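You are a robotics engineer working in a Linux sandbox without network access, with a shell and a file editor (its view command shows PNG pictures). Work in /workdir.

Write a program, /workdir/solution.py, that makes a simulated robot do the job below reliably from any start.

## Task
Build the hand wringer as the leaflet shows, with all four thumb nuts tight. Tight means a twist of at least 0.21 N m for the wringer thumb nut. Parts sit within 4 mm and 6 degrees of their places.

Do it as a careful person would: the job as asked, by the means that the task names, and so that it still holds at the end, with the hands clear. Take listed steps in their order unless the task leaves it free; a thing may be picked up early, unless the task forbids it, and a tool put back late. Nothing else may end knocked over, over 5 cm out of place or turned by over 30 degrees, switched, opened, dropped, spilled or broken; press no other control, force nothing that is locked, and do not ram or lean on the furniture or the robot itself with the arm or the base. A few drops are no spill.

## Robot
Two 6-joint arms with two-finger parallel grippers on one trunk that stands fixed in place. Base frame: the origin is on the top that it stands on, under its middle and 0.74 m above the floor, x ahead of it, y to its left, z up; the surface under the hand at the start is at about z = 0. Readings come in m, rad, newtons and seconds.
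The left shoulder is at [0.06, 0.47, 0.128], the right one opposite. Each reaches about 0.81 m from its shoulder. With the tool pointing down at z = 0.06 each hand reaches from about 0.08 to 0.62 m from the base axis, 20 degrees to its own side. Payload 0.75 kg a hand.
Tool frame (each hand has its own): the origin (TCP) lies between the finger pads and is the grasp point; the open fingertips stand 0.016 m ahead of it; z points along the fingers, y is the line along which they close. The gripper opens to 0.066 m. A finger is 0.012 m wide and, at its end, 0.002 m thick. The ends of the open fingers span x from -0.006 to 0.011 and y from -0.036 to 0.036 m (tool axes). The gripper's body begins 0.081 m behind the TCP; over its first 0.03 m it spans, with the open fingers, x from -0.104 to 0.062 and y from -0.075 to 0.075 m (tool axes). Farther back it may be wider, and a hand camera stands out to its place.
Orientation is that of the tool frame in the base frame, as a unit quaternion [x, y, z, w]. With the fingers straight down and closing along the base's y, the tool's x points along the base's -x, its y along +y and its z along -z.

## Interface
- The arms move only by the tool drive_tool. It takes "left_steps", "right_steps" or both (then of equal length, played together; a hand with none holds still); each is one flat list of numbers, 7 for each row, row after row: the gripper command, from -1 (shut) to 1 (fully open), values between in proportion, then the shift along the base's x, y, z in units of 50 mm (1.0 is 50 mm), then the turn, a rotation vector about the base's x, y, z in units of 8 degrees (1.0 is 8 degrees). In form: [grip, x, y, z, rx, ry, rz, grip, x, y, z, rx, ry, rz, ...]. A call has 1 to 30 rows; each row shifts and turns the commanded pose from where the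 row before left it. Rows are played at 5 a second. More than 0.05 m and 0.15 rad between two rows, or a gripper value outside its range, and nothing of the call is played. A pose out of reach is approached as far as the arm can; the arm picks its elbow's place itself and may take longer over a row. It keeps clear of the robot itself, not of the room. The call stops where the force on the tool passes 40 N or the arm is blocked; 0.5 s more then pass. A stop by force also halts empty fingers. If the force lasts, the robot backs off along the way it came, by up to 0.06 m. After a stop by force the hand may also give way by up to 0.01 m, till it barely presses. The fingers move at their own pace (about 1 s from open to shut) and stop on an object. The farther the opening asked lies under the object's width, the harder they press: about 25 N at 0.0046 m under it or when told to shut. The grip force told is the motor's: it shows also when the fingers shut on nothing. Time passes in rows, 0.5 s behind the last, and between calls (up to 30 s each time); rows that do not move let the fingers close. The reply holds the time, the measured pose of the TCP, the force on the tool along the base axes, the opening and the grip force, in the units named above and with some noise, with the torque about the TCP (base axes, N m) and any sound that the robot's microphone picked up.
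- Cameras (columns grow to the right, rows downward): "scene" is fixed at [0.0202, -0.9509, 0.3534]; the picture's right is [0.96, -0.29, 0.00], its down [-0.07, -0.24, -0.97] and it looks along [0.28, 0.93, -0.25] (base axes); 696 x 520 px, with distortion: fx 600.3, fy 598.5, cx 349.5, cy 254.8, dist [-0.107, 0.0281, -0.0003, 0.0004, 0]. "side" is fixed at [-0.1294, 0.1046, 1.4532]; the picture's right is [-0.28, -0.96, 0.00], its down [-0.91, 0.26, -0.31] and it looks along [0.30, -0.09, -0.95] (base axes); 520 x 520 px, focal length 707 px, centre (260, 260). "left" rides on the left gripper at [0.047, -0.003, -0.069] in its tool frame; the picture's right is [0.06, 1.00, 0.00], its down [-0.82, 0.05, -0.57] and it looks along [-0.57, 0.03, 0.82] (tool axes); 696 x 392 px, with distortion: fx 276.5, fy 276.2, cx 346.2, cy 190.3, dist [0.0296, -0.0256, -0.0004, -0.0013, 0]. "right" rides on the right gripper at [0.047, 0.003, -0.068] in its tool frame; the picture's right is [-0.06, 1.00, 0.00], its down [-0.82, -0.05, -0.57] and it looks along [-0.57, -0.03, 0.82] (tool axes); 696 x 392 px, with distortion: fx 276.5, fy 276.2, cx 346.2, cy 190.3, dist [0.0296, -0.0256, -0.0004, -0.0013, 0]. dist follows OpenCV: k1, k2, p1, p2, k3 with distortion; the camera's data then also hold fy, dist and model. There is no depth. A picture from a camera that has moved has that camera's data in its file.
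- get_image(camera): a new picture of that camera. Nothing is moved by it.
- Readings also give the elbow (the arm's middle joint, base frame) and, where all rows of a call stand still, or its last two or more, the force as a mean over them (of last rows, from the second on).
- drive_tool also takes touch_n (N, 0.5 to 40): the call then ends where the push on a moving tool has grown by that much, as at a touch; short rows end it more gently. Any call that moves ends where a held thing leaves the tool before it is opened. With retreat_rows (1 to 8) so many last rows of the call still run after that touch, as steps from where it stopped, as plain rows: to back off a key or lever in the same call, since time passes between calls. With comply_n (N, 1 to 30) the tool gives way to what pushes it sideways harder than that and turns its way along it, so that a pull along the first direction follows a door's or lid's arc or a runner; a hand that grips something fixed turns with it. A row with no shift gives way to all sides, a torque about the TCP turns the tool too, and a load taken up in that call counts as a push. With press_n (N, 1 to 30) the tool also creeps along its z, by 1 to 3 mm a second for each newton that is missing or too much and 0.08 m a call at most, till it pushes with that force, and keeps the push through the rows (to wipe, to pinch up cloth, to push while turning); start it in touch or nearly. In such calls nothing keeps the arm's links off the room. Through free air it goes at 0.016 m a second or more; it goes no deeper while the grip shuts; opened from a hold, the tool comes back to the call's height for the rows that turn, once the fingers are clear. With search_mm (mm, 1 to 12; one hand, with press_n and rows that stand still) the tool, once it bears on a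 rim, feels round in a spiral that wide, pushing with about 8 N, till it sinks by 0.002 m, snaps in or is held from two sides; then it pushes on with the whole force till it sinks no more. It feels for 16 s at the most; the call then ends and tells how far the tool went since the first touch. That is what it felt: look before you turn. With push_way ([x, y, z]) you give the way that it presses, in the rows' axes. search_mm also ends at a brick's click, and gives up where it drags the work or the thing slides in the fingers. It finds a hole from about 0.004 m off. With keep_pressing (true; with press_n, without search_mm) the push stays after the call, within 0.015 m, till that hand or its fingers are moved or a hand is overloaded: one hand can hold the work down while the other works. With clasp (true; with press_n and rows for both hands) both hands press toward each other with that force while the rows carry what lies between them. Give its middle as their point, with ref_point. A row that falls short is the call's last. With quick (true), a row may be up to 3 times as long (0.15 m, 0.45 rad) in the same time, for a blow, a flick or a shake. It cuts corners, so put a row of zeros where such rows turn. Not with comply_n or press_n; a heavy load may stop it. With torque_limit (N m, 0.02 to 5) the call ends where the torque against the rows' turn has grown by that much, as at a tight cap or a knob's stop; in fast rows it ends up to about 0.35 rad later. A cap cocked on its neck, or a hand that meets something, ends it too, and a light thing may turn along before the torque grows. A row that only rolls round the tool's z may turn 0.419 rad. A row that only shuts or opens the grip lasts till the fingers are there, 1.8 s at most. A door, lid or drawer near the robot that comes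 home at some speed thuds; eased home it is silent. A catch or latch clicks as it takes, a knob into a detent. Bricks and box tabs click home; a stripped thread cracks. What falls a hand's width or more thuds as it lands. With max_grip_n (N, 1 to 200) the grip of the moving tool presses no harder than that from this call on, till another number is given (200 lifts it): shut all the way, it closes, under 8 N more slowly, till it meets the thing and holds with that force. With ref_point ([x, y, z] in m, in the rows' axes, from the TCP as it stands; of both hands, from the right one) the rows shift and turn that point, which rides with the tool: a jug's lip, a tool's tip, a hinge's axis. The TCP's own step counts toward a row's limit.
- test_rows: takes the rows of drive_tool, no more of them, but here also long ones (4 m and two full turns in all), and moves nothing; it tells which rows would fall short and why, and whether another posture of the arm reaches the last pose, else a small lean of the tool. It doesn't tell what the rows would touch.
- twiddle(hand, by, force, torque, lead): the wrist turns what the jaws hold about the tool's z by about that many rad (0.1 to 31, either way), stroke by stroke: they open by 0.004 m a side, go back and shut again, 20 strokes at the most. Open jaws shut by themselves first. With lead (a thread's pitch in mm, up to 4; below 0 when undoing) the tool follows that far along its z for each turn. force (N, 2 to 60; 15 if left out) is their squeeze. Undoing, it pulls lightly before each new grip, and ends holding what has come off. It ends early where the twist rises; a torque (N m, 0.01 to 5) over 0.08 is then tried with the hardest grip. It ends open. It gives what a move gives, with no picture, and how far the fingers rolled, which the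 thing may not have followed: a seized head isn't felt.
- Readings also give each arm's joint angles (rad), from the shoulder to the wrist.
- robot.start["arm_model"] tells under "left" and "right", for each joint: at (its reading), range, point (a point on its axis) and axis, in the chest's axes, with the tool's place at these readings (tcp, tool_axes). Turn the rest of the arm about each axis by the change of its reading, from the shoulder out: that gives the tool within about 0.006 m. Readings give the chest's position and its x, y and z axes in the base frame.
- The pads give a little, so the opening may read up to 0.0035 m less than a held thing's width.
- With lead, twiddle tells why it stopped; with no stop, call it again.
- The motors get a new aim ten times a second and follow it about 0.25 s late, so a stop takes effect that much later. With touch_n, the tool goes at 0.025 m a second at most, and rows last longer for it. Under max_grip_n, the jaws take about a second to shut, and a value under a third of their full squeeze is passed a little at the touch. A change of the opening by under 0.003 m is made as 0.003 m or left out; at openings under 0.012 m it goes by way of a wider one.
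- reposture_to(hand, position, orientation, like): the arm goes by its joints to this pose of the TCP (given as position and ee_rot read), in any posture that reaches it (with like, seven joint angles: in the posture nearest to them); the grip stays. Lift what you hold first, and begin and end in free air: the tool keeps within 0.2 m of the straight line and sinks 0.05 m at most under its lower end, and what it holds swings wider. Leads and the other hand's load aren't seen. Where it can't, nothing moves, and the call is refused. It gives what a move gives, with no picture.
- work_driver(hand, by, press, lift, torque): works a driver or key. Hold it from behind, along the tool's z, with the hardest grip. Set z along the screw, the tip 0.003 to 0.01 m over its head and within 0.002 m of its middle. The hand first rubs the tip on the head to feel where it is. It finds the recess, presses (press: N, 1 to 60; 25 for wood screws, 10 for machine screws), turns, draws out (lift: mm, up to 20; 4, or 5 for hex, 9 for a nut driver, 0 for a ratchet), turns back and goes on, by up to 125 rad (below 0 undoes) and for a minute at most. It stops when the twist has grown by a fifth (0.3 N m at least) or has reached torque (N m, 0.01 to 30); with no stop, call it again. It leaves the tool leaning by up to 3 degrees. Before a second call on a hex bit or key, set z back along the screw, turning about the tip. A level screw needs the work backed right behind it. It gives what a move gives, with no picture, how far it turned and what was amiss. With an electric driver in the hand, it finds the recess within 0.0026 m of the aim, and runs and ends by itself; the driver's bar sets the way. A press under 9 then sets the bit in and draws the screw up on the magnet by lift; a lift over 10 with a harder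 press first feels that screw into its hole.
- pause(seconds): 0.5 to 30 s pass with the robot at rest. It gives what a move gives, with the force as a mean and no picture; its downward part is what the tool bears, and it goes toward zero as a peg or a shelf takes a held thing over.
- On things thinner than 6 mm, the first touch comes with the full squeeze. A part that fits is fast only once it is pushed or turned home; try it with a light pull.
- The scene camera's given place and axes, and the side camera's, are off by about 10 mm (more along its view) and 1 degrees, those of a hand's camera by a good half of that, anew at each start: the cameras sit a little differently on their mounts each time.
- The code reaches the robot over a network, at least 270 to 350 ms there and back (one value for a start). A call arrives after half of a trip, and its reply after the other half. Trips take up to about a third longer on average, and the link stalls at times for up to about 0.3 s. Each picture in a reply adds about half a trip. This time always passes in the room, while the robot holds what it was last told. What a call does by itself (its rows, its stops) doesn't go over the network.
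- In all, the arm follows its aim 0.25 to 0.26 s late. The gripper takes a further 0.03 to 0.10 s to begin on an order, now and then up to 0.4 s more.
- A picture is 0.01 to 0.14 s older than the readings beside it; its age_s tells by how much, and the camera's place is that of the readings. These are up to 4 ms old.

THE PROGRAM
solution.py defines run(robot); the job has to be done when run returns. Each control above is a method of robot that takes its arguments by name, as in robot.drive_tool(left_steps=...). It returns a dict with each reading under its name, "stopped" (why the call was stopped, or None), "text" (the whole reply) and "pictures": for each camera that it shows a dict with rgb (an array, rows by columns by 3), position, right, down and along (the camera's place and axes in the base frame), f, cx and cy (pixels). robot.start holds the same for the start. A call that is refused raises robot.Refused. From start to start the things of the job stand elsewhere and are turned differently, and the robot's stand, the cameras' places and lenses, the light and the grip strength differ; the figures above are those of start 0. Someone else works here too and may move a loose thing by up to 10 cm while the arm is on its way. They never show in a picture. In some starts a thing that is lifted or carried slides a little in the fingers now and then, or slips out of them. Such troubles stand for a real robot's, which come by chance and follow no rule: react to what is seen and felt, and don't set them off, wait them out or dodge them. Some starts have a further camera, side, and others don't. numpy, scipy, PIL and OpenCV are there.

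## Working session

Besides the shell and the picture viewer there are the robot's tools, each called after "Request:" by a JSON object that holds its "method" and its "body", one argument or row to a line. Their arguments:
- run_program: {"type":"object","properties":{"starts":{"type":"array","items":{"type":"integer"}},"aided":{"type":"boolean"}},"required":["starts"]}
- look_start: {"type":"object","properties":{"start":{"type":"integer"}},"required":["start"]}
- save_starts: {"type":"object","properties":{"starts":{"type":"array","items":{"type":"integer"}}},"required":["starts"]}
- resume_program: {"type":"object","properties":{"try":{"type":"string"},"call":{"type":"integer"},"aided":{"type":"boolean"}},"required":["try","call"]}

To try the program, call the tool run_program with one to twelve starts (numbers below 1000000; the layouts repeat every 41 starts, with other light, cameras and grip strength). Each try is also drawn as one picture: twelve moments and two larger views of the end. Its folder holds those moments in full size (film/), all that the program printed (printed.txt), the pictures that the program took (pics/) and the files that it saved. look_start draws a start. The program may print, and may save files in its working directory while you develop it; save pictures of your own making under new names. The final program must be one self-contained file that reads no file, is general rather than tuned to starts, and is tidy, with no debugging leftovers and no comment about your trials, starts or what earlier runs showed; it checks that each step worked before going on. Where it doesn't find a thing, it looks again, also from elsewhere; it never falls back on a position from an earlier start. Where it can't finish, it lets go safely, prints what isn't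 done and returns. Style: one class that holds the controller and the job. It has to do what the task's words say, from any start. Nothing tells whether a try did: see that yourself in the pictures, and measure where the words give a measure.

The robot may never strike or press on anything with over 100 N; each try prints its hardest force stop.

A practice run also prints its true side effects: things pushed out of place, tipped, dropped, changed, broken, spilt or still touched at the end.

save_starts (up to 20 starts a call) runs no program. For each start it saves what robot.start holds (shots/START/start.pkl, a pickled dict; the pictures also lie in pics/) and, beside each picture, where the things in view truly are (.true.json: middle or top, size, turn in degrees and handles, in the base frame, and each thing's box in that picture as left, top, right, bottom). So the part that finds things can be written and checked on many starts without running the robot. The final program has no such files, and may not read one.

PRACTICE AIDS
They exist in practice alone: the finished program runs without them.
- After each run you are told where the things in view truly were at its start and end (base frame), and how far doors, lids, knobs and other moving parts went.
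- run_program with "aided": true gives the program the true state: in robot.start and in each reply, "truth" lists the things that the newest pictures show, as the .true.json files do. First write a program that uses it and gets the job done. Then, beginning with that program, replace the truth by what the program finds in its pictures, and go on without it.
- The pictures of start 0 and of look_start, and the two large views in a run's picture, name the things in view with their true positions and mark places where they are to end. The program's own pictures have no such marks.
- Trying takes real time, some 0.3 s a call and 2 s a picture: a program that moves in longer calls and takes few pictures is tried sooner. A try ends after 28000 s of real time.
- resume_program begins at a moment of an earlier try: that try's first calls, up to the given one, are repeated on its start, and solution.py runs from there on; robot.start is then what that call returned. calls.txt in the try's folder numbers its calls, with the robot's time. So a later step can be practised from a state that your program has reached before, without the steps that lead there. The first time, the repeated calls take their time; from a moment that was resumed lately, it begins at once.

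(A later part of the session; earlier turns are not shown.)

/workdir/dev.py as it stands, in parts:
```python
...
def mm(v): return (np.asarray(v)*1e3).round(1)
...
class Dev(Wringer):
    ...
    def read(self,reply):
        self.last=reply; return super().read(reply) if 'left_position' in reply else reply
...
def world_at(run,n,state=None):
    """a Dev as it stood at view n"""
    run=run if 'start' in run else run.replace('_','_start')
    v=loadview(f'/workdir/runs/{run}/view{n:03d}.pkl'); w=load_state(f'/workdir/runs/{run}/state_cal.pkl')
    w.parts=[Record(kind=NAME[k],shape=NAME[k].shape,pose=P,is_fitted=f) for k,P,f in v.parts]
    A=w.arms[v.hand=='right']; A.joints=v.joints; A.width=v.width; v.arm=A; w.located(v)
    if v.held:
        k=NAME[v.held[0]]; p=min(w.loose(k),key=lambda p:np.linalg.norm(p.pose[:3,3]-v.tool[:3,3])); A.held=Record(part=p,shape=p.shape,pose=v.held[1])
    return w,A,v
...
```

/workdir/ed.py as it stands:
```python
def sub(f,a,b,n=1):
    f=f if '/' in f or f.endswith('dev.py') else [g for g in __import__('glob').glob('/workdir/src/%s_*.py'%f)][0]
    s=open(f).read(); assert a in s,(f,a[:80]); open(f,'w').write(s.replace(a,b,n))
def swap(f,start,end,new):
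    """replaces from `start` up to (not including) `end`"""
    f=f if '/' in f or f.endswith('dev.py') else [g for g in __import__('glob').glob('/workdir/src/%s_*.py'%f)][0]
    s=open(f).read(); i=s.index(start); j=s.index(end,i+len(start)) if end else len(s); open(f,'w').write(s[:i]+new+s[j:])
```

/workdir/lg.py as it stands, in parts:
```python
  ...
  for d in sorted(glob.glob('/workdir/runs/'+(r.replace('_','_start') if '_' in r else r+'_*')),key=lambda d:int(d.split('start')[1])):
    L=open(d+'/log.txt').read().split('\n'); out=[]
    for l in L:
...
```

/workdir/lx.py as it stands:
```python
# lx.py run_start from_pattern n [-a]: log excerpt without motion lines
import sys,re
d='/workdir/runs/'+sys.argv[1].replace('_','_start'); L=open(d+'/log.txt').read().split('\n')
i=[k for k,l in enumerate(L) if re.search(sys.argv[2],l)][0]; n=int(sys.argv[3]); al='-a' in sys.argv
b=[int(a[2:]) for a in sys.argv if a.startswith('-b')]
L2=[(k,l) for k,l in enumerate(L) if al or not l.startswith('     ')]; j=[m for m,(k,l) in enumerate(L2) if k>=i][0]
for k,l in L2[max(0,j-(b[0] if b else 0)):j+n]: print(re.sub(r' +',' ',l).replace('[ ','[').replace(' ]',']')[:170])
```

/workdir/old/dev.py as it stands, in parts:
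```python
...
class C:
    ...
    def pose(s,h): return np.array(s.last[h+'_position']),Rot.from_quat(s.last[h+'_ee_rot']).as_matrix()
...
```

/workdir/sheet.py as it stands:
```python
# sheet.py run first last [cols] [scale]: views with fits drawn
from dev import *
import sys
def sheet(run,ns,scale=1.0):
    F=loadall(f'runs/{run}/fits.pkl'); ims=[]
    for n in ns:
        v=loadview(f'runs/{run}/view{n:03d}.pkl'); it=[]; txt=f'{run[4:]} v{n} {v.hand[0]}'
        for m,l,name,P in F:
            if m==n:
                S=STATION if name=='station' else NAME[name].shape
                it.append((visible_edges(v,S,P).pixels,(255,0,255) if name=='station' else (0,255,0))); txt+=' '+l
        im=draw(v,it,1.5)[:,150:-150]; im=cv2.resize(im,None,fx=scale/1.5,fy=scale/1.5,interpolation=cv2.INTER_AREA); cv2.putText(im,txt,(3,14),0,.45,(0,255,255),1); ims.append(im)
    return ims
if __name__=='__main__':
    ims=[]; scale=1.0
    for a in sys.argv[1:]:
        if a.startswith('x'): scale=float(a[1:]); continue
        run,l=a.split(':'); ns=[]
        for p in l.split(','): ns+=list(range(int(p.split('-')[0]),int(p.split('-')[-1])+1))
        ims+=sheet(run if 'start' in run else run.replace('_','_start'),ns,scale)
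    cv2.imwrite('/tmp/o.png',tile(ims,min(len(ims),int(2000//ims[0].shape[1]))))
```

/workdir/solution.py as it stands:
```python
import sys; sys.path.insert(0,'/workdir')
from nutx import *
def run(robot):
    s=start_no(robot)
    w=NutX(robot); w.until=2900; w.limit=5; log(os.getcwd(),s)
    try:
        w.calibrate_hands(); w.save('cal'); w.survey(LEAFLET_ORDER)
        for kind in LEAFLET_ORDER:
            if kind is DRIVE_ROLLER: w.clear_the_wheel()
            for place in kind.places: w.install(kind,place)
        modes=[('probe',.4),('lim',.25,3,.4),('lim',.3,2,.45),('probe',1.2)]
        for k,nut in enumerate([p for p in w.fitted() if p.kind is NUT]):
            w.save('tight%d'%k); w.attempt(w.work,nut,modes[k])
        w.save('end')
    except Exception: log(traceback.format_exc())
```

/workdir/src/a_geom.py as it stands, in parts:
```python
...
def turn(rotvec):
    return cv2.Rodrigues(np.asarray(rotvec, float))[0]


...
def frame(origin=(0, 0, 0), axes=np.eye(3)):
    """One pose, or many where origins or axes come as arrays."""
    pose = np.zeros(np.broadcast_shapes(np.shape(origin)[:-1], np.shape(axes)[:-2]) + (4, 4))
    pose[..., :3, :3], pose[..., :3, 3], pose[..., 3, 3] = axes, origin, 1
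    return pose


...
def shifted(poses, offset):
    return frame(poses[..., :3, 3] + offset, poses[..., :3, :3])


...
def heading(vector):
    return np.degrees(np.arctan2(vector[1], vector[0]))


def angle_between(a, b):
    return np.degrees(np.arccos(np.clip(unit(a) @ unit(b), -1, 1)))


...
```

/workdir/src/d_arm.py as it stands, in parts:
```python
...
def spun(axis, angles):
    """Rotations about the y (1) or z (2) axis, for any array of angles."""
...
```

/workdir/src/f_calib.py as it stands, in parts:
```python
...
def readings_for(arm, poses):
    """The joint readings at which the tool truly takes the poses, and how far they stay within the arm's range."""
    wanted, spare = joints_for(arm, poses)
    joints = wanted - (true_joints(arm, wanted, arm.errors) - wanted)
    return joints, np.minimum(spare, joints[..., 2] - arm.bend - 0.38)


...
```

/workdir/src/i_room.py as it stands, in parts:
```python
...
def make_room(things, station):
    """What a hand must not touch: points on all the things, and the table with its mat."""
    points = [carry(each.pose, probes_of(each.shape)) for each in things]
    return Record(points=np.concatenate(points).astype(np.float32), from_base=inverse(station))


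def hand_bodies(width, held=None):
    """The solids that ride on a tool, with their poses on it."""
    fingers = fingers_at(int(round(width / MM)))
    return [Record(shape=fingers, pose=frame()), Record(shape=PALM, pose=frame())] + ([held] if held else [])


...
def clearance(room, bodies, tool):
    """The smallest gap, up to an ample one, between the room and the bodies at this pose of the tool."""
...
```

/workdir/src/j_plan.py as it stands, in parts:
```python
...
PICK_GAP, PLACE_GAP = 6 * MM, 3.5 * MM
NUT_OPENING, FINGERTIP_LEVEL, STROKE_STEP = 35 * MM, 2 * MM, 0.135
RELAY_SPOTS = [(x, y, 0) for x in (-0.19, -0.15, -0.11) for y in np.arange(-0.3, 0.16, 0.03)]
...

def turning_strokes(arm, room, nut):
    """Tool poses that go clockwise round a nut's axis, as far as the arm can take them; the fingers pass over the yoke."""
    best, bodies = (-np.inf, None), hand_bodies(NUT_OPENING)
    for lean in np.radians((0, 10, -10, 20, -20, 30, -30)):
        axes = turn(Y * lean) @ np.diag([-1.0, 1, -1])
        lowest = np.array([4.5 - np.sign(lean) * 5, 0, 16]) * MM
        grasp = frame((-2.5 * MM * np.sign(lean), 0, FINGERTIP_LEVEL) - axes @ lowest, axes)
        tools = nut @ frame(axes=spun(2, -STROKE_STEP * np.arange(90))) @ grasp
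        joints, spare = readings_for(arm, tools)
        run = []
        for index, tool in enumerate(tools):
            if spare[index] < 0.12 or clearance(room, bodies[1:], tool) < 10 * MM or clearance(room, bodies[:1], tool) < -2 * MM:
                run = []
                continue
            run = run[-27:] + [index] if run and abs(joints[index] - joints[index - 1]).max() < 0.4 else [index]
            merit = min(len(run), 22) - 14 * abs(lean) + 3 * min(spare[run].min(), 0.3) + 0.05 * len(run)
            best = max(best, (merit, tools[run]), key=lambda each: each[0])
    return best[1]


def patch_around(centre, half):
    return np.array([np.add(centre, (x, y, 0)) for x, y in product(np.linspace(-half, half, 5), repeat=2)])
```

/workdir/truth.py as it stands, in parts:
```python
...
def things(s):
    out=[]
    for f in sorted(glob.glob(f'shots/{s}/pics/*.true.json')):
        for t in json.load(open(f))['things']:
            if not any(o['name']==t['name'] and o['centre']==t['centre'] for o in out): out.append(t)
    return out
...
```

```bash
cd /workdir && ls runs/016_start8 | wc -l; ls runs/016_start8 | tail -2; cat runs/016_start8/printed.txt | head; python lx.py 016_8 'STATE tight0' 400 | grep -v 'TW open\|TW shut' | cut -c1-150 | head -120
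```

```text
163
view148.pkl
view149.pkl
STATE tight0 call 497 t 1283 cpu 184
NUT ('probe', 0.4) [454.7 95.4 171.]
 stroke 19 lean 20
 NT start v129 [451. 98. 171.] {'yaw': -64.0, 'tilt': 0, 'foot_top_z': [0.163, 0.178]} [(array([422., 1., 156.]), None, 0)]
 TW end False ang 139.2 twist -0.124 [0. -0.06 0.15] [-6.8 5.3 0.4] w26.9 f11.5
 TW end False ang 139.5 twist -0.092 [-0.02 -0.13 0.14] [-11.8 7.9 0.3] w26.6 f10.6
 TW end False ang 139.5 twist -0.012 [-0.04 -0.23 0.09] [-11.1 7.3 -0.1] w26.9 f11.3
 NT s2 v130 [451. 98. 169.] {'yaw': -119.0, 'tilt': 0, 'foot_top_z': [0.162, 0.177]} [(array([422., 1., 156.]), None, 0)]
 TW end False ang 139.5 twist -0.098 [0. -0.12 0.14] [-10.1 7.4 0.1] w26.6 f10.8
 TW end False ang 139.5 twist -0.065 [-0.11 -0.18 0.14] [-10.8 8. 0.4] w26.6 f11.3
 TW end False ang 139.7 twist -0.093 [-0.03 -0.12 0.14] [-11.8 7. -0.3] w26.6 f11.6
 NT s5 v131 [451. 98. 168.] {'yaw': -160.0, 'tilt': 0, 'foot_top_z': [0.161, 0.176]} [(array([422., 1., 156.]), None, 0)]
 TW end False ang 139.5 twist -0.142 [0.06 -0.09 0.17] [-12.3 7.9 0.4] w26.6 f11.3
 TW end False ang 139.3 twist -0.080 [-0.02 -0.14 0.13] [-12.4 8.5 0.3] w26.6 f11.7
 TW end False ang 139.6 twist -0.083 [0.03 -0.15 0.13] [-10.2 6.7 -0.3] w26.6 f11.4
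 NT s8 v132 [451. 98. 167.] {'yaw': 149.0, 'tilt': 0, 'foot_top_z': [0.159, 0.174]} [(array([422., 1., 156.]), None, 0)]
 TW end False ang 139.6 twist -0.079 [-0.03 -0.17 0.14] [-13.2 8.4 0.3] w26.6 f11.4
 TW end False ang 139.5 twist -0.078 [-0.02 -0.21 0.15] [-10.9 8.3 -0.2] w26.6 f11.8
 TW end False ang 139.7 twist -0.064 [-0.06 -0.14 0.12] [-10.8 7.5 0.3] w26.6 f11.7
 NT s11 v133 [451. 98. 165.] {'yaw': 109.0, 'tilt': 0, 'foot_top_z': [0.158, 0.173]} [(array([422., 1., 156.]), None, 0)]
 TW end False ang 139.6 twist -0.107 [-0.05 -0.16 0.17] [-11.1 7.1 -0.7] w26.6 f12.0
 TW end False ang 139.9 twist -0.093 [-0.05 -0.11 0.14] [-12.2 7.5 0.3] w26.6 f11.7
 TW end False ang 139.5 twist -0.079 [0. -0.18 0.14] [-10.4 7.2 -0.6] w26.6 f11.0
 NT s14 v134 [451. 98. 164.] {'yaw': 59.0, 'tilt': 0, 'foot_top_z': [0.156, 0.171]} [(array([422., 1., 156.]), None, 0)]
 TW end False ang 139.6 twist -0.124 [-0.02 -0.05 0.15] [-9.7 7.2 0.2] w25.0 f10.5
 !! #575 stopped in row 11 (left hand): the held thing left the tool []
 TW end True ang 82.4 twist 0.011 [0.09 0.13 -0.03] [4.1 -2.6 2.8] w0.0 f15.9
 NT s16 v135 [451. 98. 163.] {'yaw': -117.0, 'tilt': 0, 'foot_top_z': [0.156, 0.171]} [(array([422., 1., 156.]), None, 0)]
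 TW P shut ang 0.1 twist 0.050 [-0.08 -0.1 -0.1] [-5.8 9.6 -0.5] w26.9 f20.2
 TW P3.9 ang 4.5 twist 0.049 [0.22 0.13 0.04] [5.1 -10.8 5.4] w26.6 f20.0
 TW P7.7 ang 8.0 twist -0.080 [0.14 0.06 0.14] [-0.9 -2.2 -0.8] w26.2 f20.2
 TW P11.6 ang 11.6 twist -0.158 [0.17 0.12 0.24] [4.4 -8.5 4.] w26.2 f19.9
 TW P15.5 ang 15.3 twist -0.115 [0.22 0.14 0.21] [4.4 -8.2 4.] w26.2 f19.9
 TW P19.3 ang 19.1 twist -0.192 [0.19 0.15 0.28] [4.6 -7.4 5.] w26.2 f19.8
 TW P23.2 ang 23.3 twist -0.106 [0.21 0.08 0.19] [4. -5.4 2.5] w26.6 f20.0
 NT P v136 [451. 98. 163.] {'yaw': -125.0, 'tilt': 0, 'foot_top_z': [0.156, 0.171]} [(array([422., 1., 156.]), None, 0)]
 TW P27.1 ang 27.0 twist -0.159 [0.25 0.1 0.26] [5.7 -8.8 4.9] w26.6 f19.5
 TW P30.9 ang 30.9 twist -0.163 [0.28 0.05 0.27] [5.3 -7.9 2.8] w26.6 f19.9
 TW P34.8 ang 34.8 twist -0.068 [0.08 0.02 0.1] [9.1 -9.9 3.7] w25.0 f20.0
 TW P38.7 ang 38.7 twist -0.265 [0.06 -0.1 0.31] [3.9 -4.8 0.2] w25.0 f19.7
 TW P42.5 ang 42.2 twist -0.176 [0.12 -0.01 0.23] [9.8 -11.1 2.7] w24.6 f19.6
 !! #592 stopped in row 3 (left hand): the held thing left the tool []
 SETBACK the left arm was stopped: stopped in row 3 (left hand): the held thing left the tool; the commanded pose is now the measured one
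STATE tight1 call 592 t 1598 cpu 187
NOTE base [0.0.0.][0.0.0.]
NUT ('lim', 0.25, 3, 0.4) [398.2 -101.2 171.]
 stroke 28 lean 0
 NT start v139 [395. -98. 171.] {'yaw': -7.0, 'tilt': 0, 'foot_top_z': [0.163, 0.178]} [(array([422., 1., 156.]), None, 0)]
 TW end False ang 209.0 twist -0.104 [0.08 -0.11 0.1] [3.5 5.2 0.3] w27.5 f11.2
 TW end False ang 208.8 twist -0.109 [-0.11 -0.02 0.11] [8.5 9.7 1.1] w27.5 f11.6
 TW end False ang 208.9 twist -0.116 [-0.11 0.12 0.12] [9.1 10.9 3.3] w27.5 f11.7
 NT s2 v140 [395. -98. 168.] {'yaw': 89.0, 'tilt': 0, 'foot_top_z': [0.161, 0.176]} [(array([422., 1., 156.]), None, 0)]
 TW end False ang 208.9 twist -0.098 [0.01 0.12 0.1] [6.5 7.1 -0.2] w26.6 f9.7
 TW end False ang 208.9 twist -0.107 [-0.06 0.11 0.11] [7.3 9.2 0.9] w26.6 f11.9
 TW end False ang 209.0 twist -0.108 [-0.01 0.11 0.11] [8.5 9.3 1.3] w26.6 f12.1
 NT s5 v141 [395. -98. 166.] {'yaw': -167.0, 'tilt': 0, 'foot_top_z': [0.159, 0.174]} [(array([422., 1., 156.]), None, 0)]
 TW end False ang 208.6 twist -0.114 [0.11 -0.09 0.11] [3.3 3.7 -0.1] w26.6 f10.9
 TW end False ang 208.5 twist -0.126 [-0.24 0.02 0.13] [10. 10.3 3.] w26.6 f11.3
 TW end False ang 208.6 twist -0.104 [-0.22 0.13 0.11] [8.9 10.1 3.4] w26.6 f10.9
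 NT s8 v142 [395. -98. 164.] {'yaw': -77.0, 'tilt': 0, 'foot_top_z': [0.157, 0.172]} [(array([422., 1., 156.]), None, 0)]
 TW end False ang 208.9 twist -0.088 [0. 0.1 0.09] [7. 7.1 0.4] w26.6 f11.3
 TW end False ang 208.4 twist -0.139 [0.03 0.08 0.14] [3. 5.8 -0.7] w27.2 f12.5
 !! #651 stopped in row 15 (right hand): the torque grew by the amount asked []
 TW end True ang 101.4 twist 0.096 [0.15 -0.06 -0.1] [-3.5 -3.9 1.] w25.9 f9.9
 NT s11 v143 [388. -90. 164.] {'yaw': 20.0, 'tilt': 1, 'foot_top_z': [0.156, 0.171]} [(array([364., 10., 156.]), None, 1)]
 !! #657 stopped in row 3 (right hand): the torque grew by the amount asked []
 TW end True ang 75.3 twist -0.138 [0.11 0.23 0.15] [-2.3 -3.2 0.7] w25.6 f20.4
 NT T0 v144 [386. -91. 164.] {'yaw': 15.0, 'tilt': 1, 'foot_top_z': [0.156, 0.172]} [(array([361., 9., 157.]), None, 1)]
 TW P shut ang -0.5 twist 0.348 [-0.06 -0.28 -0.36] [13.3 19. -0.1] w22.7 f19.6
 TW P3.9 ang 0.1 twist -0.057 [0.3 -0.38 0.04] [12.2 16.5 -5.8] w21.1 f19.7
 TW P7.7 ang 4.1 twist -0.095 [0.01 -0.21 0.09] [12.1 15.7 -6.] w19.8 f19.5
 TW P11.6 ang 7.9 twist -0.059 [0.12 -0.26 0.05] [9.6 12.8 -6.3] w17.0 f19.8
 TW P15.5 ang 12.1 twist -0.028 [0.11 -0.22 0.02] [4.3 5.6 -4.] w12.2 f20.0
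 !! #666 stopped in row 3 (right hand): the held thing left the tool []
 SETBACK the right arm was stopped: stopped in row 3 (right hand): the held thing left the tool; the commanded pose is now the measured one
STATE tight2 call 666 t 1885 cpu 190
NOTE base [10.424.30.][0.0.12.7]
NUT ('lim', 0.3, 2, 0.45) [388. 111.3 171.]
 stroke 28 lean 0
 NT start v147 [340. 107. 163.] {'yaw': -94.0, 'tilt': 0, 'foot_top_z': [0.156, 0.171]} [(array([362., 8., 156.]), None, 0)]
 SETBACK the fingers did not close on the thumb nut as they should
STATE tight3 call 677 t 1914 cpu 192
NUT ('probe', 1.2) [485.6 -68.6 171.]
 stroke 15 lean 30
 NT start v149 [435. -64. 171.] {'yaw': 107.0, 'tilt': 0, 'foot_top_z': [0.163, 0.178]} [(array([362., 8., 156.]), None, 0)]
 SETBACK the fingers did not close on the thumb nut as they should
STATE end call 686 t 1935 cpu 192
```

```bash
cd /workdir && cat > lt.py <<'EOF'
# lt.py run_start: terse nut log
import sys,re
for r in sys.argv[1:]:
    L=open('/workdir/runs/'+r.replace('_','_start')+'/log.txt').read().split('\n'); print('==',r)
    i=[k for k,l in enumerate(L) if 'STATE tight0' in l]
    if not i: continue
    out=[]
    for l in L[i[0]:]:
        l=re.sub(r' +',' ',l).replace('[ ','[').strip()
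        if l.startswith('NUT') : out.append('\n'+l)
        elif l.startswith('stroke'): out.append(l)
        elif l.startswith('NT'):
            m=re.match(r"NT (\S+) (v\d+) (\[.*?\]) \{'yaw': (\S+), 'tilt': (\d+).*?array\((\[.*?\])",l)
            if m and not re.match(r's[0-9]$',m[1]): out.append('\n  <%s %s %s y%s Y%s>'%(m[1],m[2],m[3].replace('.',''),m[4][:-2],m[6].replace('.','').replace(',','')))
        elif l.startswith('TW'):
            m=re.match(r"TW (.*) ang (\S+) twist (\S+) .* w(\S+) f(\S+)",l)
            if m[1]=='end False': out.append('%.2f'%-float(m[3]))
            elif m[1][0]=='P' and 'open' not in m[1] or m[1]=='end True': out.append('(%s %.0f %.2f w%s%s)'%('' if m[1][1].isdigit() else m[1],float(m[2]),-float(m[3]),m[4],' f'+m[5] if 'shut' in m[1] else ''))
        elif '!!' in l: out.append('{'+l[3:70].replace('stopped in ','')+'}')
    print(' '.join(out))
EOF
python lt.py 016_1 016_3 016_20
```

```text
== 016_1

NUT ('probe', 0.4) [455.6 97.9 171. ] stroke 19 lean 20 
  <start v139 [451 98 171] y-73 Y[424 -1 156]> 0.13 0.15 0.07 0.10 0.11 0.04 0.13 {#607 row 5 (left hand): the held thing left the tool []} (end True 35 -0.03 w0.0) 0.10 0.10 {#620 row 1 (left hand): the held thing left the tool []} 
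NUT ('lim', 0.25, 3, 0.4) [399.6 97.8 171. ] stroke 28 lean 0 
  <start v146 [395 98 171] y-77 Y[424 -1 156]> 0.08 0.09 0.12 0.13 0.13 0.12 0.14 0.11 0.10 0.05 {#675 row 14 (left hand): the torque grew by the amount a} (end True 91 -0.25 w27.3) 
  <s10 v150 [396 98 163] y-90 Y[425 0 156]> 
NUT ('lim', 0.3, 2, 0.45) [397.8 -100. 171. ] stroke 28 lean 0 
  <start v153 [396 -97 171] y36 Y[425 1 156]> 0.12 0.10 0.14 0.12 0.12 0.13 0.12 0.14 0.14 0.12 {#734 row 16 (right hand): the torque grew by the amount } (end True 111 -0.10 w26.4) 
  <s10 v157 [396 -98 163] y33 Y[424 1 156]> {#739 row 15 (right hand): the held thing left the tool [} (end True 54 -0.13 w0.0) 
  <T0 v158 [396 -98 163] y21 Y[425 1 156]> (P shut -0 -0.07 w26.9 f26.9) ( 4 0.18 w26.9) ( 7 0.19 w26.9) ( 11 0.13 w26.8) ( 15 0.09 w26.4) ( 19 0.25 w26.3) ( 22 0.32 w26.3) 
  <P v159 [396 -98 163] y21 Y[425 1 156]> ( 26 0.29 w26.5) ( 30 0.32 w26.7) ( 34 0.14 w26.5) ( 38 0.15 w26.0) ( 42 0.25 w25.7) ( 45 0.30 w25.7) 
  <P v160 [396 -98 163] y20 Y[425 1 156]> {#758 row 4 (right hand): the held thing left the tool []} 
NUT ('probe', 1.2) [457.7 -97. 171. ] stroke 19 lean 20 
  <start v163 [452 -97 171] y-69 Y[425 1 156]> 0.12 0.10 0.17 0.06 0.13 0.12 0.15 0.14 0.15 0.14 0.11 0.13 
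  <s11 v167 [452 -97 165] y87 Y[425 1 156]> 0.18 0.13 0.20 
  <s14 v168 [452 -97 164] y47 Y[425 1 156]> {#835 row 19 (right hand): the held thing left the tool [} (end True 142 -0.00 w2.3) 
  <s15 v169 [452 -97 163] y-68 Y[425 1 156]> (P shut -0 -0.05 w26.6 f26.4) ( 3 0.16 w23.8) {#841 row 4 (right hand): the held thing left the tool []}
== 016_3

NUT ('probe', 0.4) [445.4 98.1 171. ] stroke 21 lean 20 
  <start v137 [451 98 171] y93 Y[424 -1 156]> 0.07 0.08 0.09 0.03 0.09 0.12 0.07 0.11 0.14 0.12 0.12 0.07 
  <s11 v141 [451 98 165] y64 Y[424 -1 156]> 0.06 0.13 {#614 row 17 (left hand): the held thing left the tool []} (end True 128 -0.06 w0.0) 
  <s14 v142 [451 98 163] y36 Y[424 -1 156]> (P shut 0 -0.09 w26.3 f28.6) ( 4 0.14 w25.9) ( 8 0.17 w25.7) ( 11 0.23 w25.6) ( 15 0.25 w25.6) {#623 row 4 (left hand): the held thing left the tool []} 
NUT ('lim', 0.25, 3, 0.4) [445.3 -98.7 171. ] stroke 19 lean 10 
  <start v145 [451 -98 171] y-48 Y[424 -1 156]> 0.12 {#639 row 4 (right hand): the torque grew by the amount a} (end True 20 -0.08 w26.5) 0.13 0.12 0.15 0.09 0.07 0.11 0.14 0.08 0.06 0.09 
  <s11 v150 [451 -98 165] y-145 Y[424 -1 156]> 0.12 0.07 0.10 
  <s14 v151 [451 -98 164] y165 Y[423 -1 156]> {#701 row 3 (right hand): the torque grew by the amount a} (end True 19 -0.06 w25.0) 
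  <s15 v152 [451 -98 164] y153 Y[423 -1 156]> 0.10 
  <T0 v153 [451 -98 163] y16 Y[423 -1 156]> {#713 row 13 (right hand): the held thing left the tool [} (end True 111 -0.08 w0.0) 
  <T1 v154 [451 -98 163] y-72 Y[423 -1 156]> (P shut -0 -0.01 w26.4 f27.7) ( 4 0.08 w25.7) ( 7 0.12 w25.3) ( 11 0.26 w25.1) ( 15 0.28 w25.0) ( 19 0.14 w18.8) {#723 row 3 (right hand): the held thing left the tool []} 
NUT ('lim', 0.3, 2, 0.45) [389.4 98.1 171. ] stroke 28 lean 0 
  <start v157 [395 98 171] y-92 Y[423 -1 156]> 0.09 0.12 0.14 0.07 0.12 0.08 0.13 0.12 0.16 0.14 0.22 {#782 row 5 (left hand): the torque grew by the amount as} (end True 26 -0.14 w27.2) 
  <s11 v161 [395 98 163] y-111 Y[422 -1 156]> {#787 row 9 (left hand): the torque grew by the amount as} (end True 31 -0.21 w26.3) 
  <T0 v162 [395 98 163] y-119 Y[422 -1 156]> (P shut -1 -0.05 w26.4 f28.3) ( 3 0.36 w26.5) ( 7 0.36 w26.8) ( 11 0.35 w26.9) ( 15 0.20 w26.9) ( 19 0.23 w26.9) ( 23 0.20 w26.8) 
  <P v163 [395 98 163] y-121 Y[422 -1 156]> ( 27 0.05 w26.4) ( 30 0.27 w26.2) ( 34 0.40 w26.3) ( 38 0.37 w26.5) ( 42 0.34 w26.7) ( 45 0.35 w26.8) 
  <P v164 [395 98 163] y-122 Y[422 -1 156]> ( 50 0.19 w26.2) ( 53 0.24 w25.9) ( 57 0.35 w25.7) ( 60 0.31 w25.9) {#810 row 4 (left hand): the held thing left the tool []}
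== 016_20

NUT ('probe', 0.4) [451.3 99.4 171. ] stroke 21 lean 20 
  <start v119 [451 98 171] y60 Y[423 1 156]> 0.04 0.04 0.07 0.09 0.08 0.07 0.07 0.05 0.12 0.12 0.07 0.07 
  <s11 v123 [451 98 164] y44 Y[423 1 156]> 0.08 0.14 {#534 row 14 (left hand): the held thing left the tool []} (end True 107 0.08 w0.0) 
  <s14 v124 [451 98 163] y62 Y[422 1 156]> (P shut -0 -0.00 w26.7 f32.8) ( 4 0.16 w26.9) ( 8 0.01 w26.7) ( 11 0.01 w26.5) ( 15 0.13 w26.0) ( 19 0.15 w26.0) ( 23 0.14 w26.0) 
  <P v125 [451 98 163] y58 Y[422 1 156]> ( 26 0.25 w26.0) ( 30 0.27 w26.0) ( 34 0.30 w26.0) ( 37 0.34 w26.0) ( 41 0.43 w26.2) ( 46 0.12 w26.2) 
  <P v126 [451 98 163] y41 Y[422 1 156]> {#553 row 3 (left hand): the held thing left the tool []} 
NUT ('lim', 0.25, 3, 0.4) [450.5 -97.4 171. ] stroke 21 lean 20 
  <start v129 [451 -98 171] y1 Y[422 1 156]> 0.09 0.06 0.09 0.05 0.06 0.11 0.10 0.09 0.07 0.06 0.10 0.03 
  <s11 v133 [451 -98 164] y-30 Y[422 1 156]> 0.13 0.09 {#625 row 7 (right hand): the held thing left the tool []} (end True 53 0.03 w0.0) 
  <s14 v134 [451 -98 163] y14 Y[422 1 156]> {#630 row 6 (right hand): the torque grew by the amount a} (end True 14 -0.09 w26.0) 
  <T0 v135 [451 -98 163] y0 Y[422 1 156]> (P shut -0 -0.04 w26.9 f32.4) ( 4 0.00 w26.7) ( 7 0.09 w26.2) ( 12 0.13 w26.0) ( 15 0.11 w26.0) ( 19 0.25 w26.0) ( 23 -0.10 w25.2) 
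  <P v136 [451 -98 163] y-3 Y[422 1 156]> ( 27 -0.05 w24.1) ( 31 -0.04 w23.5) ( 34 0.12 w23.3) {#645 row 3 (right hand): the held thing left the tool []} 
NUT ('lim', 0.3, 2, 0.45) [394.5 -97.2 171. ] stroke 28 lean 0 
  <start v139 [395 -98 171] y15 Y[422 1 156]> 0.12 0.13 0.11 0.08 0.09 0.08 0.13 0.09 0.09 0.07 {#699 row 16 (right hand): the torque grew by the amount } (end True 108 -0.17 w27.1) 
  <s10 v143 [387 -91 164] y8 Y[380 11 157]> {#704 row 6 (right hand): the held thing left the tool []}
```

```bash
cd /workdir && python lx.py 016_8 '#651' 22 -a -b6 | cut -c1-140; python lx.py 016_20 '#699' 10 -a -b4 | cut -c1-140; grep -n -A3 '^ *65[0-4] ' runs/016_start8/calls.txt | cut -c1-250 | head; python sheet.py x1.0 016_8:142,143 016_3:161,163
```

```text
 TW end False ang 208.4 twist -0.139 [0.03 0.08 0.14] [3. 5.8 -0.7] w27.2 f12.5
 r open 35.0 -> w35.2 f0.0
 TW open ang 209.0 twist -0.019 [-0.09 0.01 0.02] [5.4 6.5 0.4] w35.2 f0.0
 r t=1842 #649 n28 err [-1.1 -0.4 0.] [-0.1 -3.5 5.7 3. -0.7 -2.] [7.5 7.3 1.2] w35.2 
 r open 0.0 -> w27.2 f11.1
 TW shut ang -0.1 twist 0.032 [0.01 0.14 -0.03] [4.7 6.4 0.2] w27.2 f11.1
 !! #651 stopped in row 15 (right hand): the torque grew by the amount asked []
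 TW end True ang 101.4 twist 0.096 [0.15 -0.06 -0.1] [-3.5 -3.9 1.] w25.9 f9.9
 r open 35.0 -> w33.3 f0.1
 TW open ang 100.8 twist 0.029 [0.04 -0.02 -0.03] [-2.9 -1.1 2.2] w33.3 f0.1
 r t=1856 #653 n14 err [3.9 6.4 -2.3] [7.2 -4.8 16. -10.9 -52.6 53.1] [15. 23.7 4.7] w37.8 U
 view 143 crept [-1. 0.5 0.2]
 NT s11 v143 [388. -90. 164.] {'yaw': 20.0, 'tilt': 1, 'foot_top_z': [0.156, 0.171]} [(array([364., 10., 156.]), None, 1)]
 r open 0.0 -> w25.3 f20.0
 TW shut ang -0.7 twist 0.604 [0.05 -0.13 -0.61] [11.9 18.7 -0.6] w25.3 f20.0
 !! #657 stopped in row 3 (right hand): the torque grew by the amount asked []
 TW end True ang 75.3 twist -0.138 [0.11 0.23 0.15] [-2.3 -3.2 0.7] w25.6 f20.4
 r open 35.0 -> w33.6 f0.0
 TW open ang 74.9 twist -0.304 [-0.21 0.27 0.33] [-0.5 -0.9 4.7] w33.6 f0.0
 r t=1874 #659 n11 err [7.1 5.8 -5.1] [3.9 10.3 0.1 -16.5 -42.6 49.6] [13.1 18.5 0.7] w37.8 U
 view 144 crept [-1.3 0.7 0.4]
 NT T0 v144 [386. -91. 164.] {'yaw': 15.0, 'tilt': 1, 'foot_top_z': [0.156, 0.172]} [(array([361., 9., 157.]), None, 1)]
 r open 0.0 -> w22.7 f19.6
 TW P shut ang -0.5 twist 0.348 [-0.06 -0.28 -0.36] [13.3 19. -0.1] w22.7 f19.6
 r t=1878 #662 n3 err [-5.9 6.9 -2.3] [14.3 1.7 5. 9.4 -10.3 -50.5] [12.2 16.5 -5.8] w21.1 
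 TW P3.9 ang 0.1 twist -0.057 [0.3 -0.38 0.04] [12.2 16.5 -5.8] w21.1 f19.7
 r t=1880 #663 n3 err [-5.8 5.7 -1.6] [13. 2.2 1.8 8.4 -3.1 -49.9] [12.1 15.7 -6.] w19.8 
 TW P7.7 ang 4.1 twist -0.095 [0.01 -0.21 0.09] [12.1 15.7 -6.] w19.8 f19.5
 TW open ang 208.9 twist -0.019 [0.05 0.06 0.02] [0.7 0.4 -0.8] w34.9 f0.1
 r t=1926 #697 n28 err [-0.8 -0.5 0.4] [-0.2 0.6 -2.3 1.9 6.7 -0.7] [2.2 3.3 -1.2] w34.9 
 r open 0.0 -> w26.9 f9.3
 TW shut ang -0.0 twist 0.050 [-0.09 0.09 -0.05] [6.3 8.3 1.4] w26.9 f9.3
 !! #699 stopped in row 16 (right hand): the torque grew by the amount asked []
 TW end True ang 108.2 twist 0.171 [0.1 0.03 -0.17] [2.4 5.2 2.1] w27.1 f10.1
 r open 35.0 -> w34.9 f0.0
 TW open ang 108.1 twist -0.001 [-0.1 0.07 0.] [2.8 2.9 2.] w34.9 f0.0
 r t=1941 #701 n15 err [9.4 5.4 -2.1] [0.5 1.3 5.9 -18.6 -56.6 59.] [20. 26.8 4.3] w36.5 U
 view 143 crept [-0.2 1.1 0.]
 NT s10 v143 [387. -91. 164.] {'yaw': 8.0, 'tilt': 2, 'foot_top_z': [0.156, 0.172]} [(array([380., 11., 157.]), None, 2)]
 r open 0.0 -> w20.8 f33.4
 TW shut ang 1.1 twist 1.544 [-0.08 -0.52 -1.57] [15.5 24.8 0.1] w20.8 f33.4
 SETBACK the fingers did not close on the thumb nut as they should
650:650 1844.3 s drive_tool
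651:651 1849.8 s drive_tool
652:652 1851.3 s drive_tool
653:653 1855.7 s drive_tool
654:654 1856.1 s get_image
655-655 1858.0 s drive_tool
656-656 1867.7 s drive_tool
657-657 1869.2 s drive_tool
```

View /tmp/o.png

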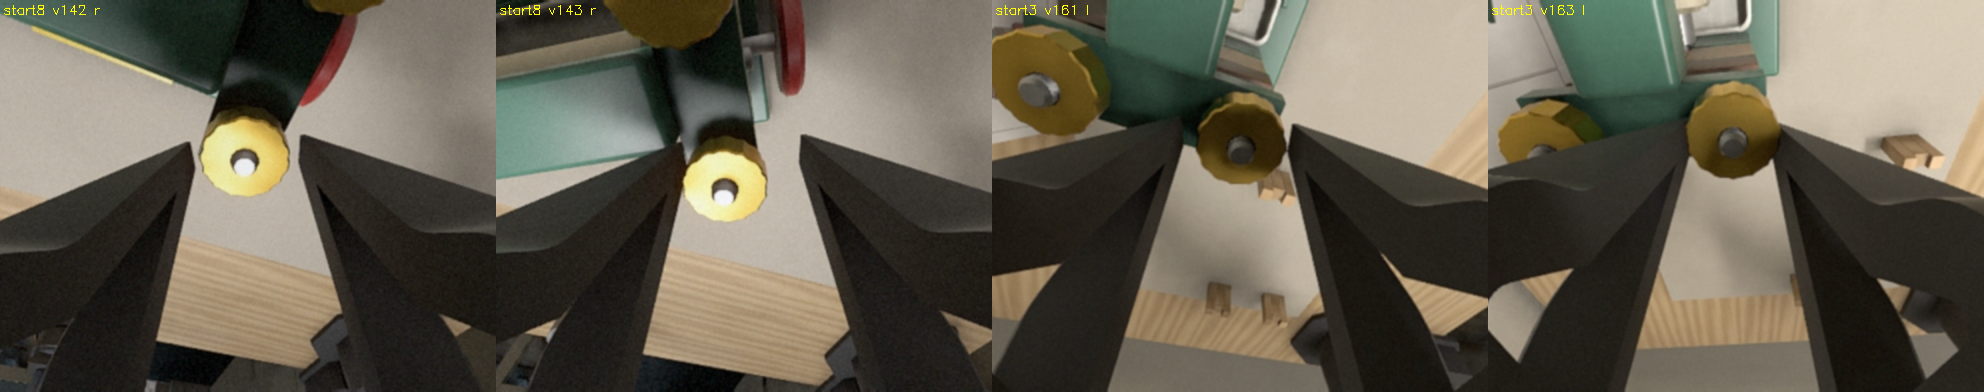

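```bash
cd /workdir && for s in 1 3 20 23; do ls runs/016_start$s | grep state | tr '\n' ' '; echo; done; cat > /tmp/e2.py <<'EOF'
import sys; sys.path.insert(0,'/workdir')
from ed import *
swap('j','def turning_strokes','def patch_around','''def turning_stroke(arm, room, nut, leans=(0, 12, -12, 24, -24, 36, -36, 48, -48)):
    """Tool poses that go clockwise round a tight nut's axis, as far as the arm and the yoke's bar allow."""
    best, (fingers, palm) = (-np.inf, None), hand_bodies(NUT_OPENING)
    for lean in np.radians(leans):
        axes = turn(Y * lean) @ np.diag([-1.0, 1, -1])
        depth = (NUT_GRIP_DEPTH - 5.2 * abs(np.sin(lean))) / np.cos(lean)
        grasp = frame((2 * Z - axes @ (4, 0, 16 - depth)) * MM, axes)
        tools = nut @ frame(axes=spun(2, -STROKE_STEP * np.arange(80))) @ grasp
        joints, spare = readings_for(arm, tools)
        spare, run = np.minimum(spare, readings_for(arm, shifted(tools, LIFT * Z))[1] + 0.1), []
        for index, tool in enumerate(tools):
            if (spare[index] < 0.12 or clearance(room, [palm], tool) < 10 * MM
                    or clearance(room, [fingers], shifted(tool, 3 * MM * Z)) < 3 * MM):
                run = []
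                continue
            run = run + [index] if run and abs(joints[index] - joints[index - 1]).max() < 0.4 else [index]
            merit = min(len(run), 11) - 5 * abs(lean) + 6 * min(spare[run].min(), 0.3) + 0.05 * len(run)
            best = max(best, (merit, tools[run]), key=lambda each: each[0])
    return best[1]


''')
sub('j',"NUT_OPENING, FINGERTIP_LEVEL, STROKE_STEP = 35 * MM, 2 * MM, 0.135","NUT_OPENING, NUT_GRIP_DEPTH, STROKE_STEP = 35 * MM, 7.5, 0.135")
sub('y',"turning_strokes(arm","turning_stroke(arm")
EOF
python /tmp/e2.py; cat > /tmp/t.py <<'EOF'
import sys; sys.path.insert(0,'/workdir')
from dev import *
w,A,v=world_at('016_8',128)
for p in w.parts:
    if p.kind is NUT and not p.is_fitted: print('loose nut',p.pose[:3,3]); p.is_fitted=True; p.pose=w.base@NUT.places[3]
for a in w.arms: a.held=None
base0=w.base
for dy in (0,.05,-.05):
  w.base=shifted(base0,dy*Y)
  for p in w.parts: p.pose=shifted(p.pose,dy*Y)
  for nut in [p for p in w.parts if p.kind is NUT]:
    arm=w.arms[int(nut.pose[1,3]<w.base[1,3])]
    tight = shifted(frame(nut.pose[:3, 3] * (1, 1, 0)), (w.base[2, 3] + NUT_TIGHT * MM) * Z)
    room=make_room(w.things(nut), w.station); t=time.time()
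    T=turning_stroke(arm,room,tight); t=time.time()-t
    print(dy,mm(nut.pose[:2,3]),arm.hand,len(T),'lean %.0f'%angle_between(T[0][:3,2],-Z),'close az %.0f..%.0f'%(heading(T[0][:3,1]),heading(T[-1][:3,1])),'spare %.2f'%readings_for(arm,T)[1].min(),'%.1fs'%t,
       [(l,0 if (S:=turning_stroke(arm,room,tight,(l,))) is None else len(S)) for l in (0,12,-12,24,-24,36,-36,48,-48)])
  for p in w.parts: p.pose=shifted(p.pose,-dy*Y)
EOF
python /tmp/t.py; rm -f log.txt
```

```text
state_cal.pkl state_drip0.pkl state_drive0.pkl state_pressure0.pkl state_short0.pkl state_tall0.pkl state_tall1.pkl state_tight1.pkl state_tight2.pkl 
state_cal.pkl state_drip0.pkl state_drive0.pkl state_pressure0.pkl state_tall0.pkl state_tall1.pkl 
state_cal.pkl state_drip0.pkl state_drive0.pkl state_pressure0.pkl state_short0.pkl state_tall0.pkl state_tall1.pkl 
state_cal.pkl state_drip0.pkl state_drive0.pkl state_pressure0.pkl state_short0.pkl state_tall0.pkl state_tall1.pkl 
0 [454.7  95.4] left 7 lean 48 close az 13..-34 spare 0.28 0.3s [(0, 0), (12, 3), (-12, 2), (24, 4), (-24, 5), (36, 6), (-36, 6), (48, 6), (-48, 7)]
0 [ 398.2 -101.2] right 12 lean 0 close az 179..94 spare 0.36 0.5s [(0, 12), (12, 5), (-12, 13), (24, 6), (-24, 13), (36, 7), (-36, 14), (48, 7), (-48, 7)]
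0 [398.7  95.6] left 12 lean 0 close az 86..1 spare 0.32 0.5s [(0, 12), (12, 6), (-12, 13), (24, 6), (-24, 13), (36, 7), (-36, 14), (48, 7), (-48, 7)]
0 [ 454.2 -101.4] right 6 lean 24 close az 94..56 spare 0.21 0.3s [(0, 0), (12, 3), (-12, 3), (24, 5), (-24, 6), (36, 6), (-36, 6), (48, 7), (-48, 7)]
0.05 [454.7 145.4] left 12 lean 0 close az -6..-91 spare 0.28 0.5s [(0, 12), (12, 8), (-12, 9), (24, 6), (-24, 8), (36, 7), (-36, 7), (48, 7), (-48, 8)]
0.05 [398.2 -51.2] right 11 lean 12 close az 179..102 spare 0.34 0.3s [(0, 0), (12, 6), (-12, 11), (24, 6), (-24, 13), (36, 8), (-36, 14), (48, 8), (-48, 8)]
0.05 [398.7 145.6] left 12 lean 0 close az 90..5 spare 0.57 0.6s [(0, 12), (12, 7), (-12, 13), (24, 6), (-24, 13), (36, 7), (-36, 14), (48, 7), (-48, 7)]
0.05 [454.2 -51.4] right 6 lean 48 close az 28..-11 spare 0.24 0.2s [(0, 0), (12, 0), (-12, 0), (24, 2), (-24, 2), (36, 5), (-36, 5), (48, 6), (-48, 5)]
-0.05 [454.7  45.4] left 6 lean 48 close az 13..-26 spare 0.24 0.2s [(0, 0), (12, 0), (-12, 0), (24, 2), (-24, 1), (36, 4), (-36, 4), (48, 5), (-48, 6)]
-0.05 [ 398.2 -151.2] right 12 lean 0 close az 179..94 spare 0.60 0.6s [(0, 12), (12, 7), (-12, 13), (24, 6), (-24, 13), (36, 7), (-36, 14), (48, 7), (-48, 6)]
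-0.05 [398.7  45.6] left 13 lean 12 close az 90..-3 spare 0.24 0.3s [(0, 0), (12, 6), (-12, 13), (24, 6), (-24, 13), (36, 7), (-36, 14), (48, 8), (-48, 8)]
-0.05 [ 454.2 -151.4] right 13 lean 0 close az 90..-3 spare 0.31 0.5s [(0, 13), (12, 8), (-12, 10), (24, 7), (-24, 8), (36, 7), (-36, 8), (48, 8), (-48, 8)]
```

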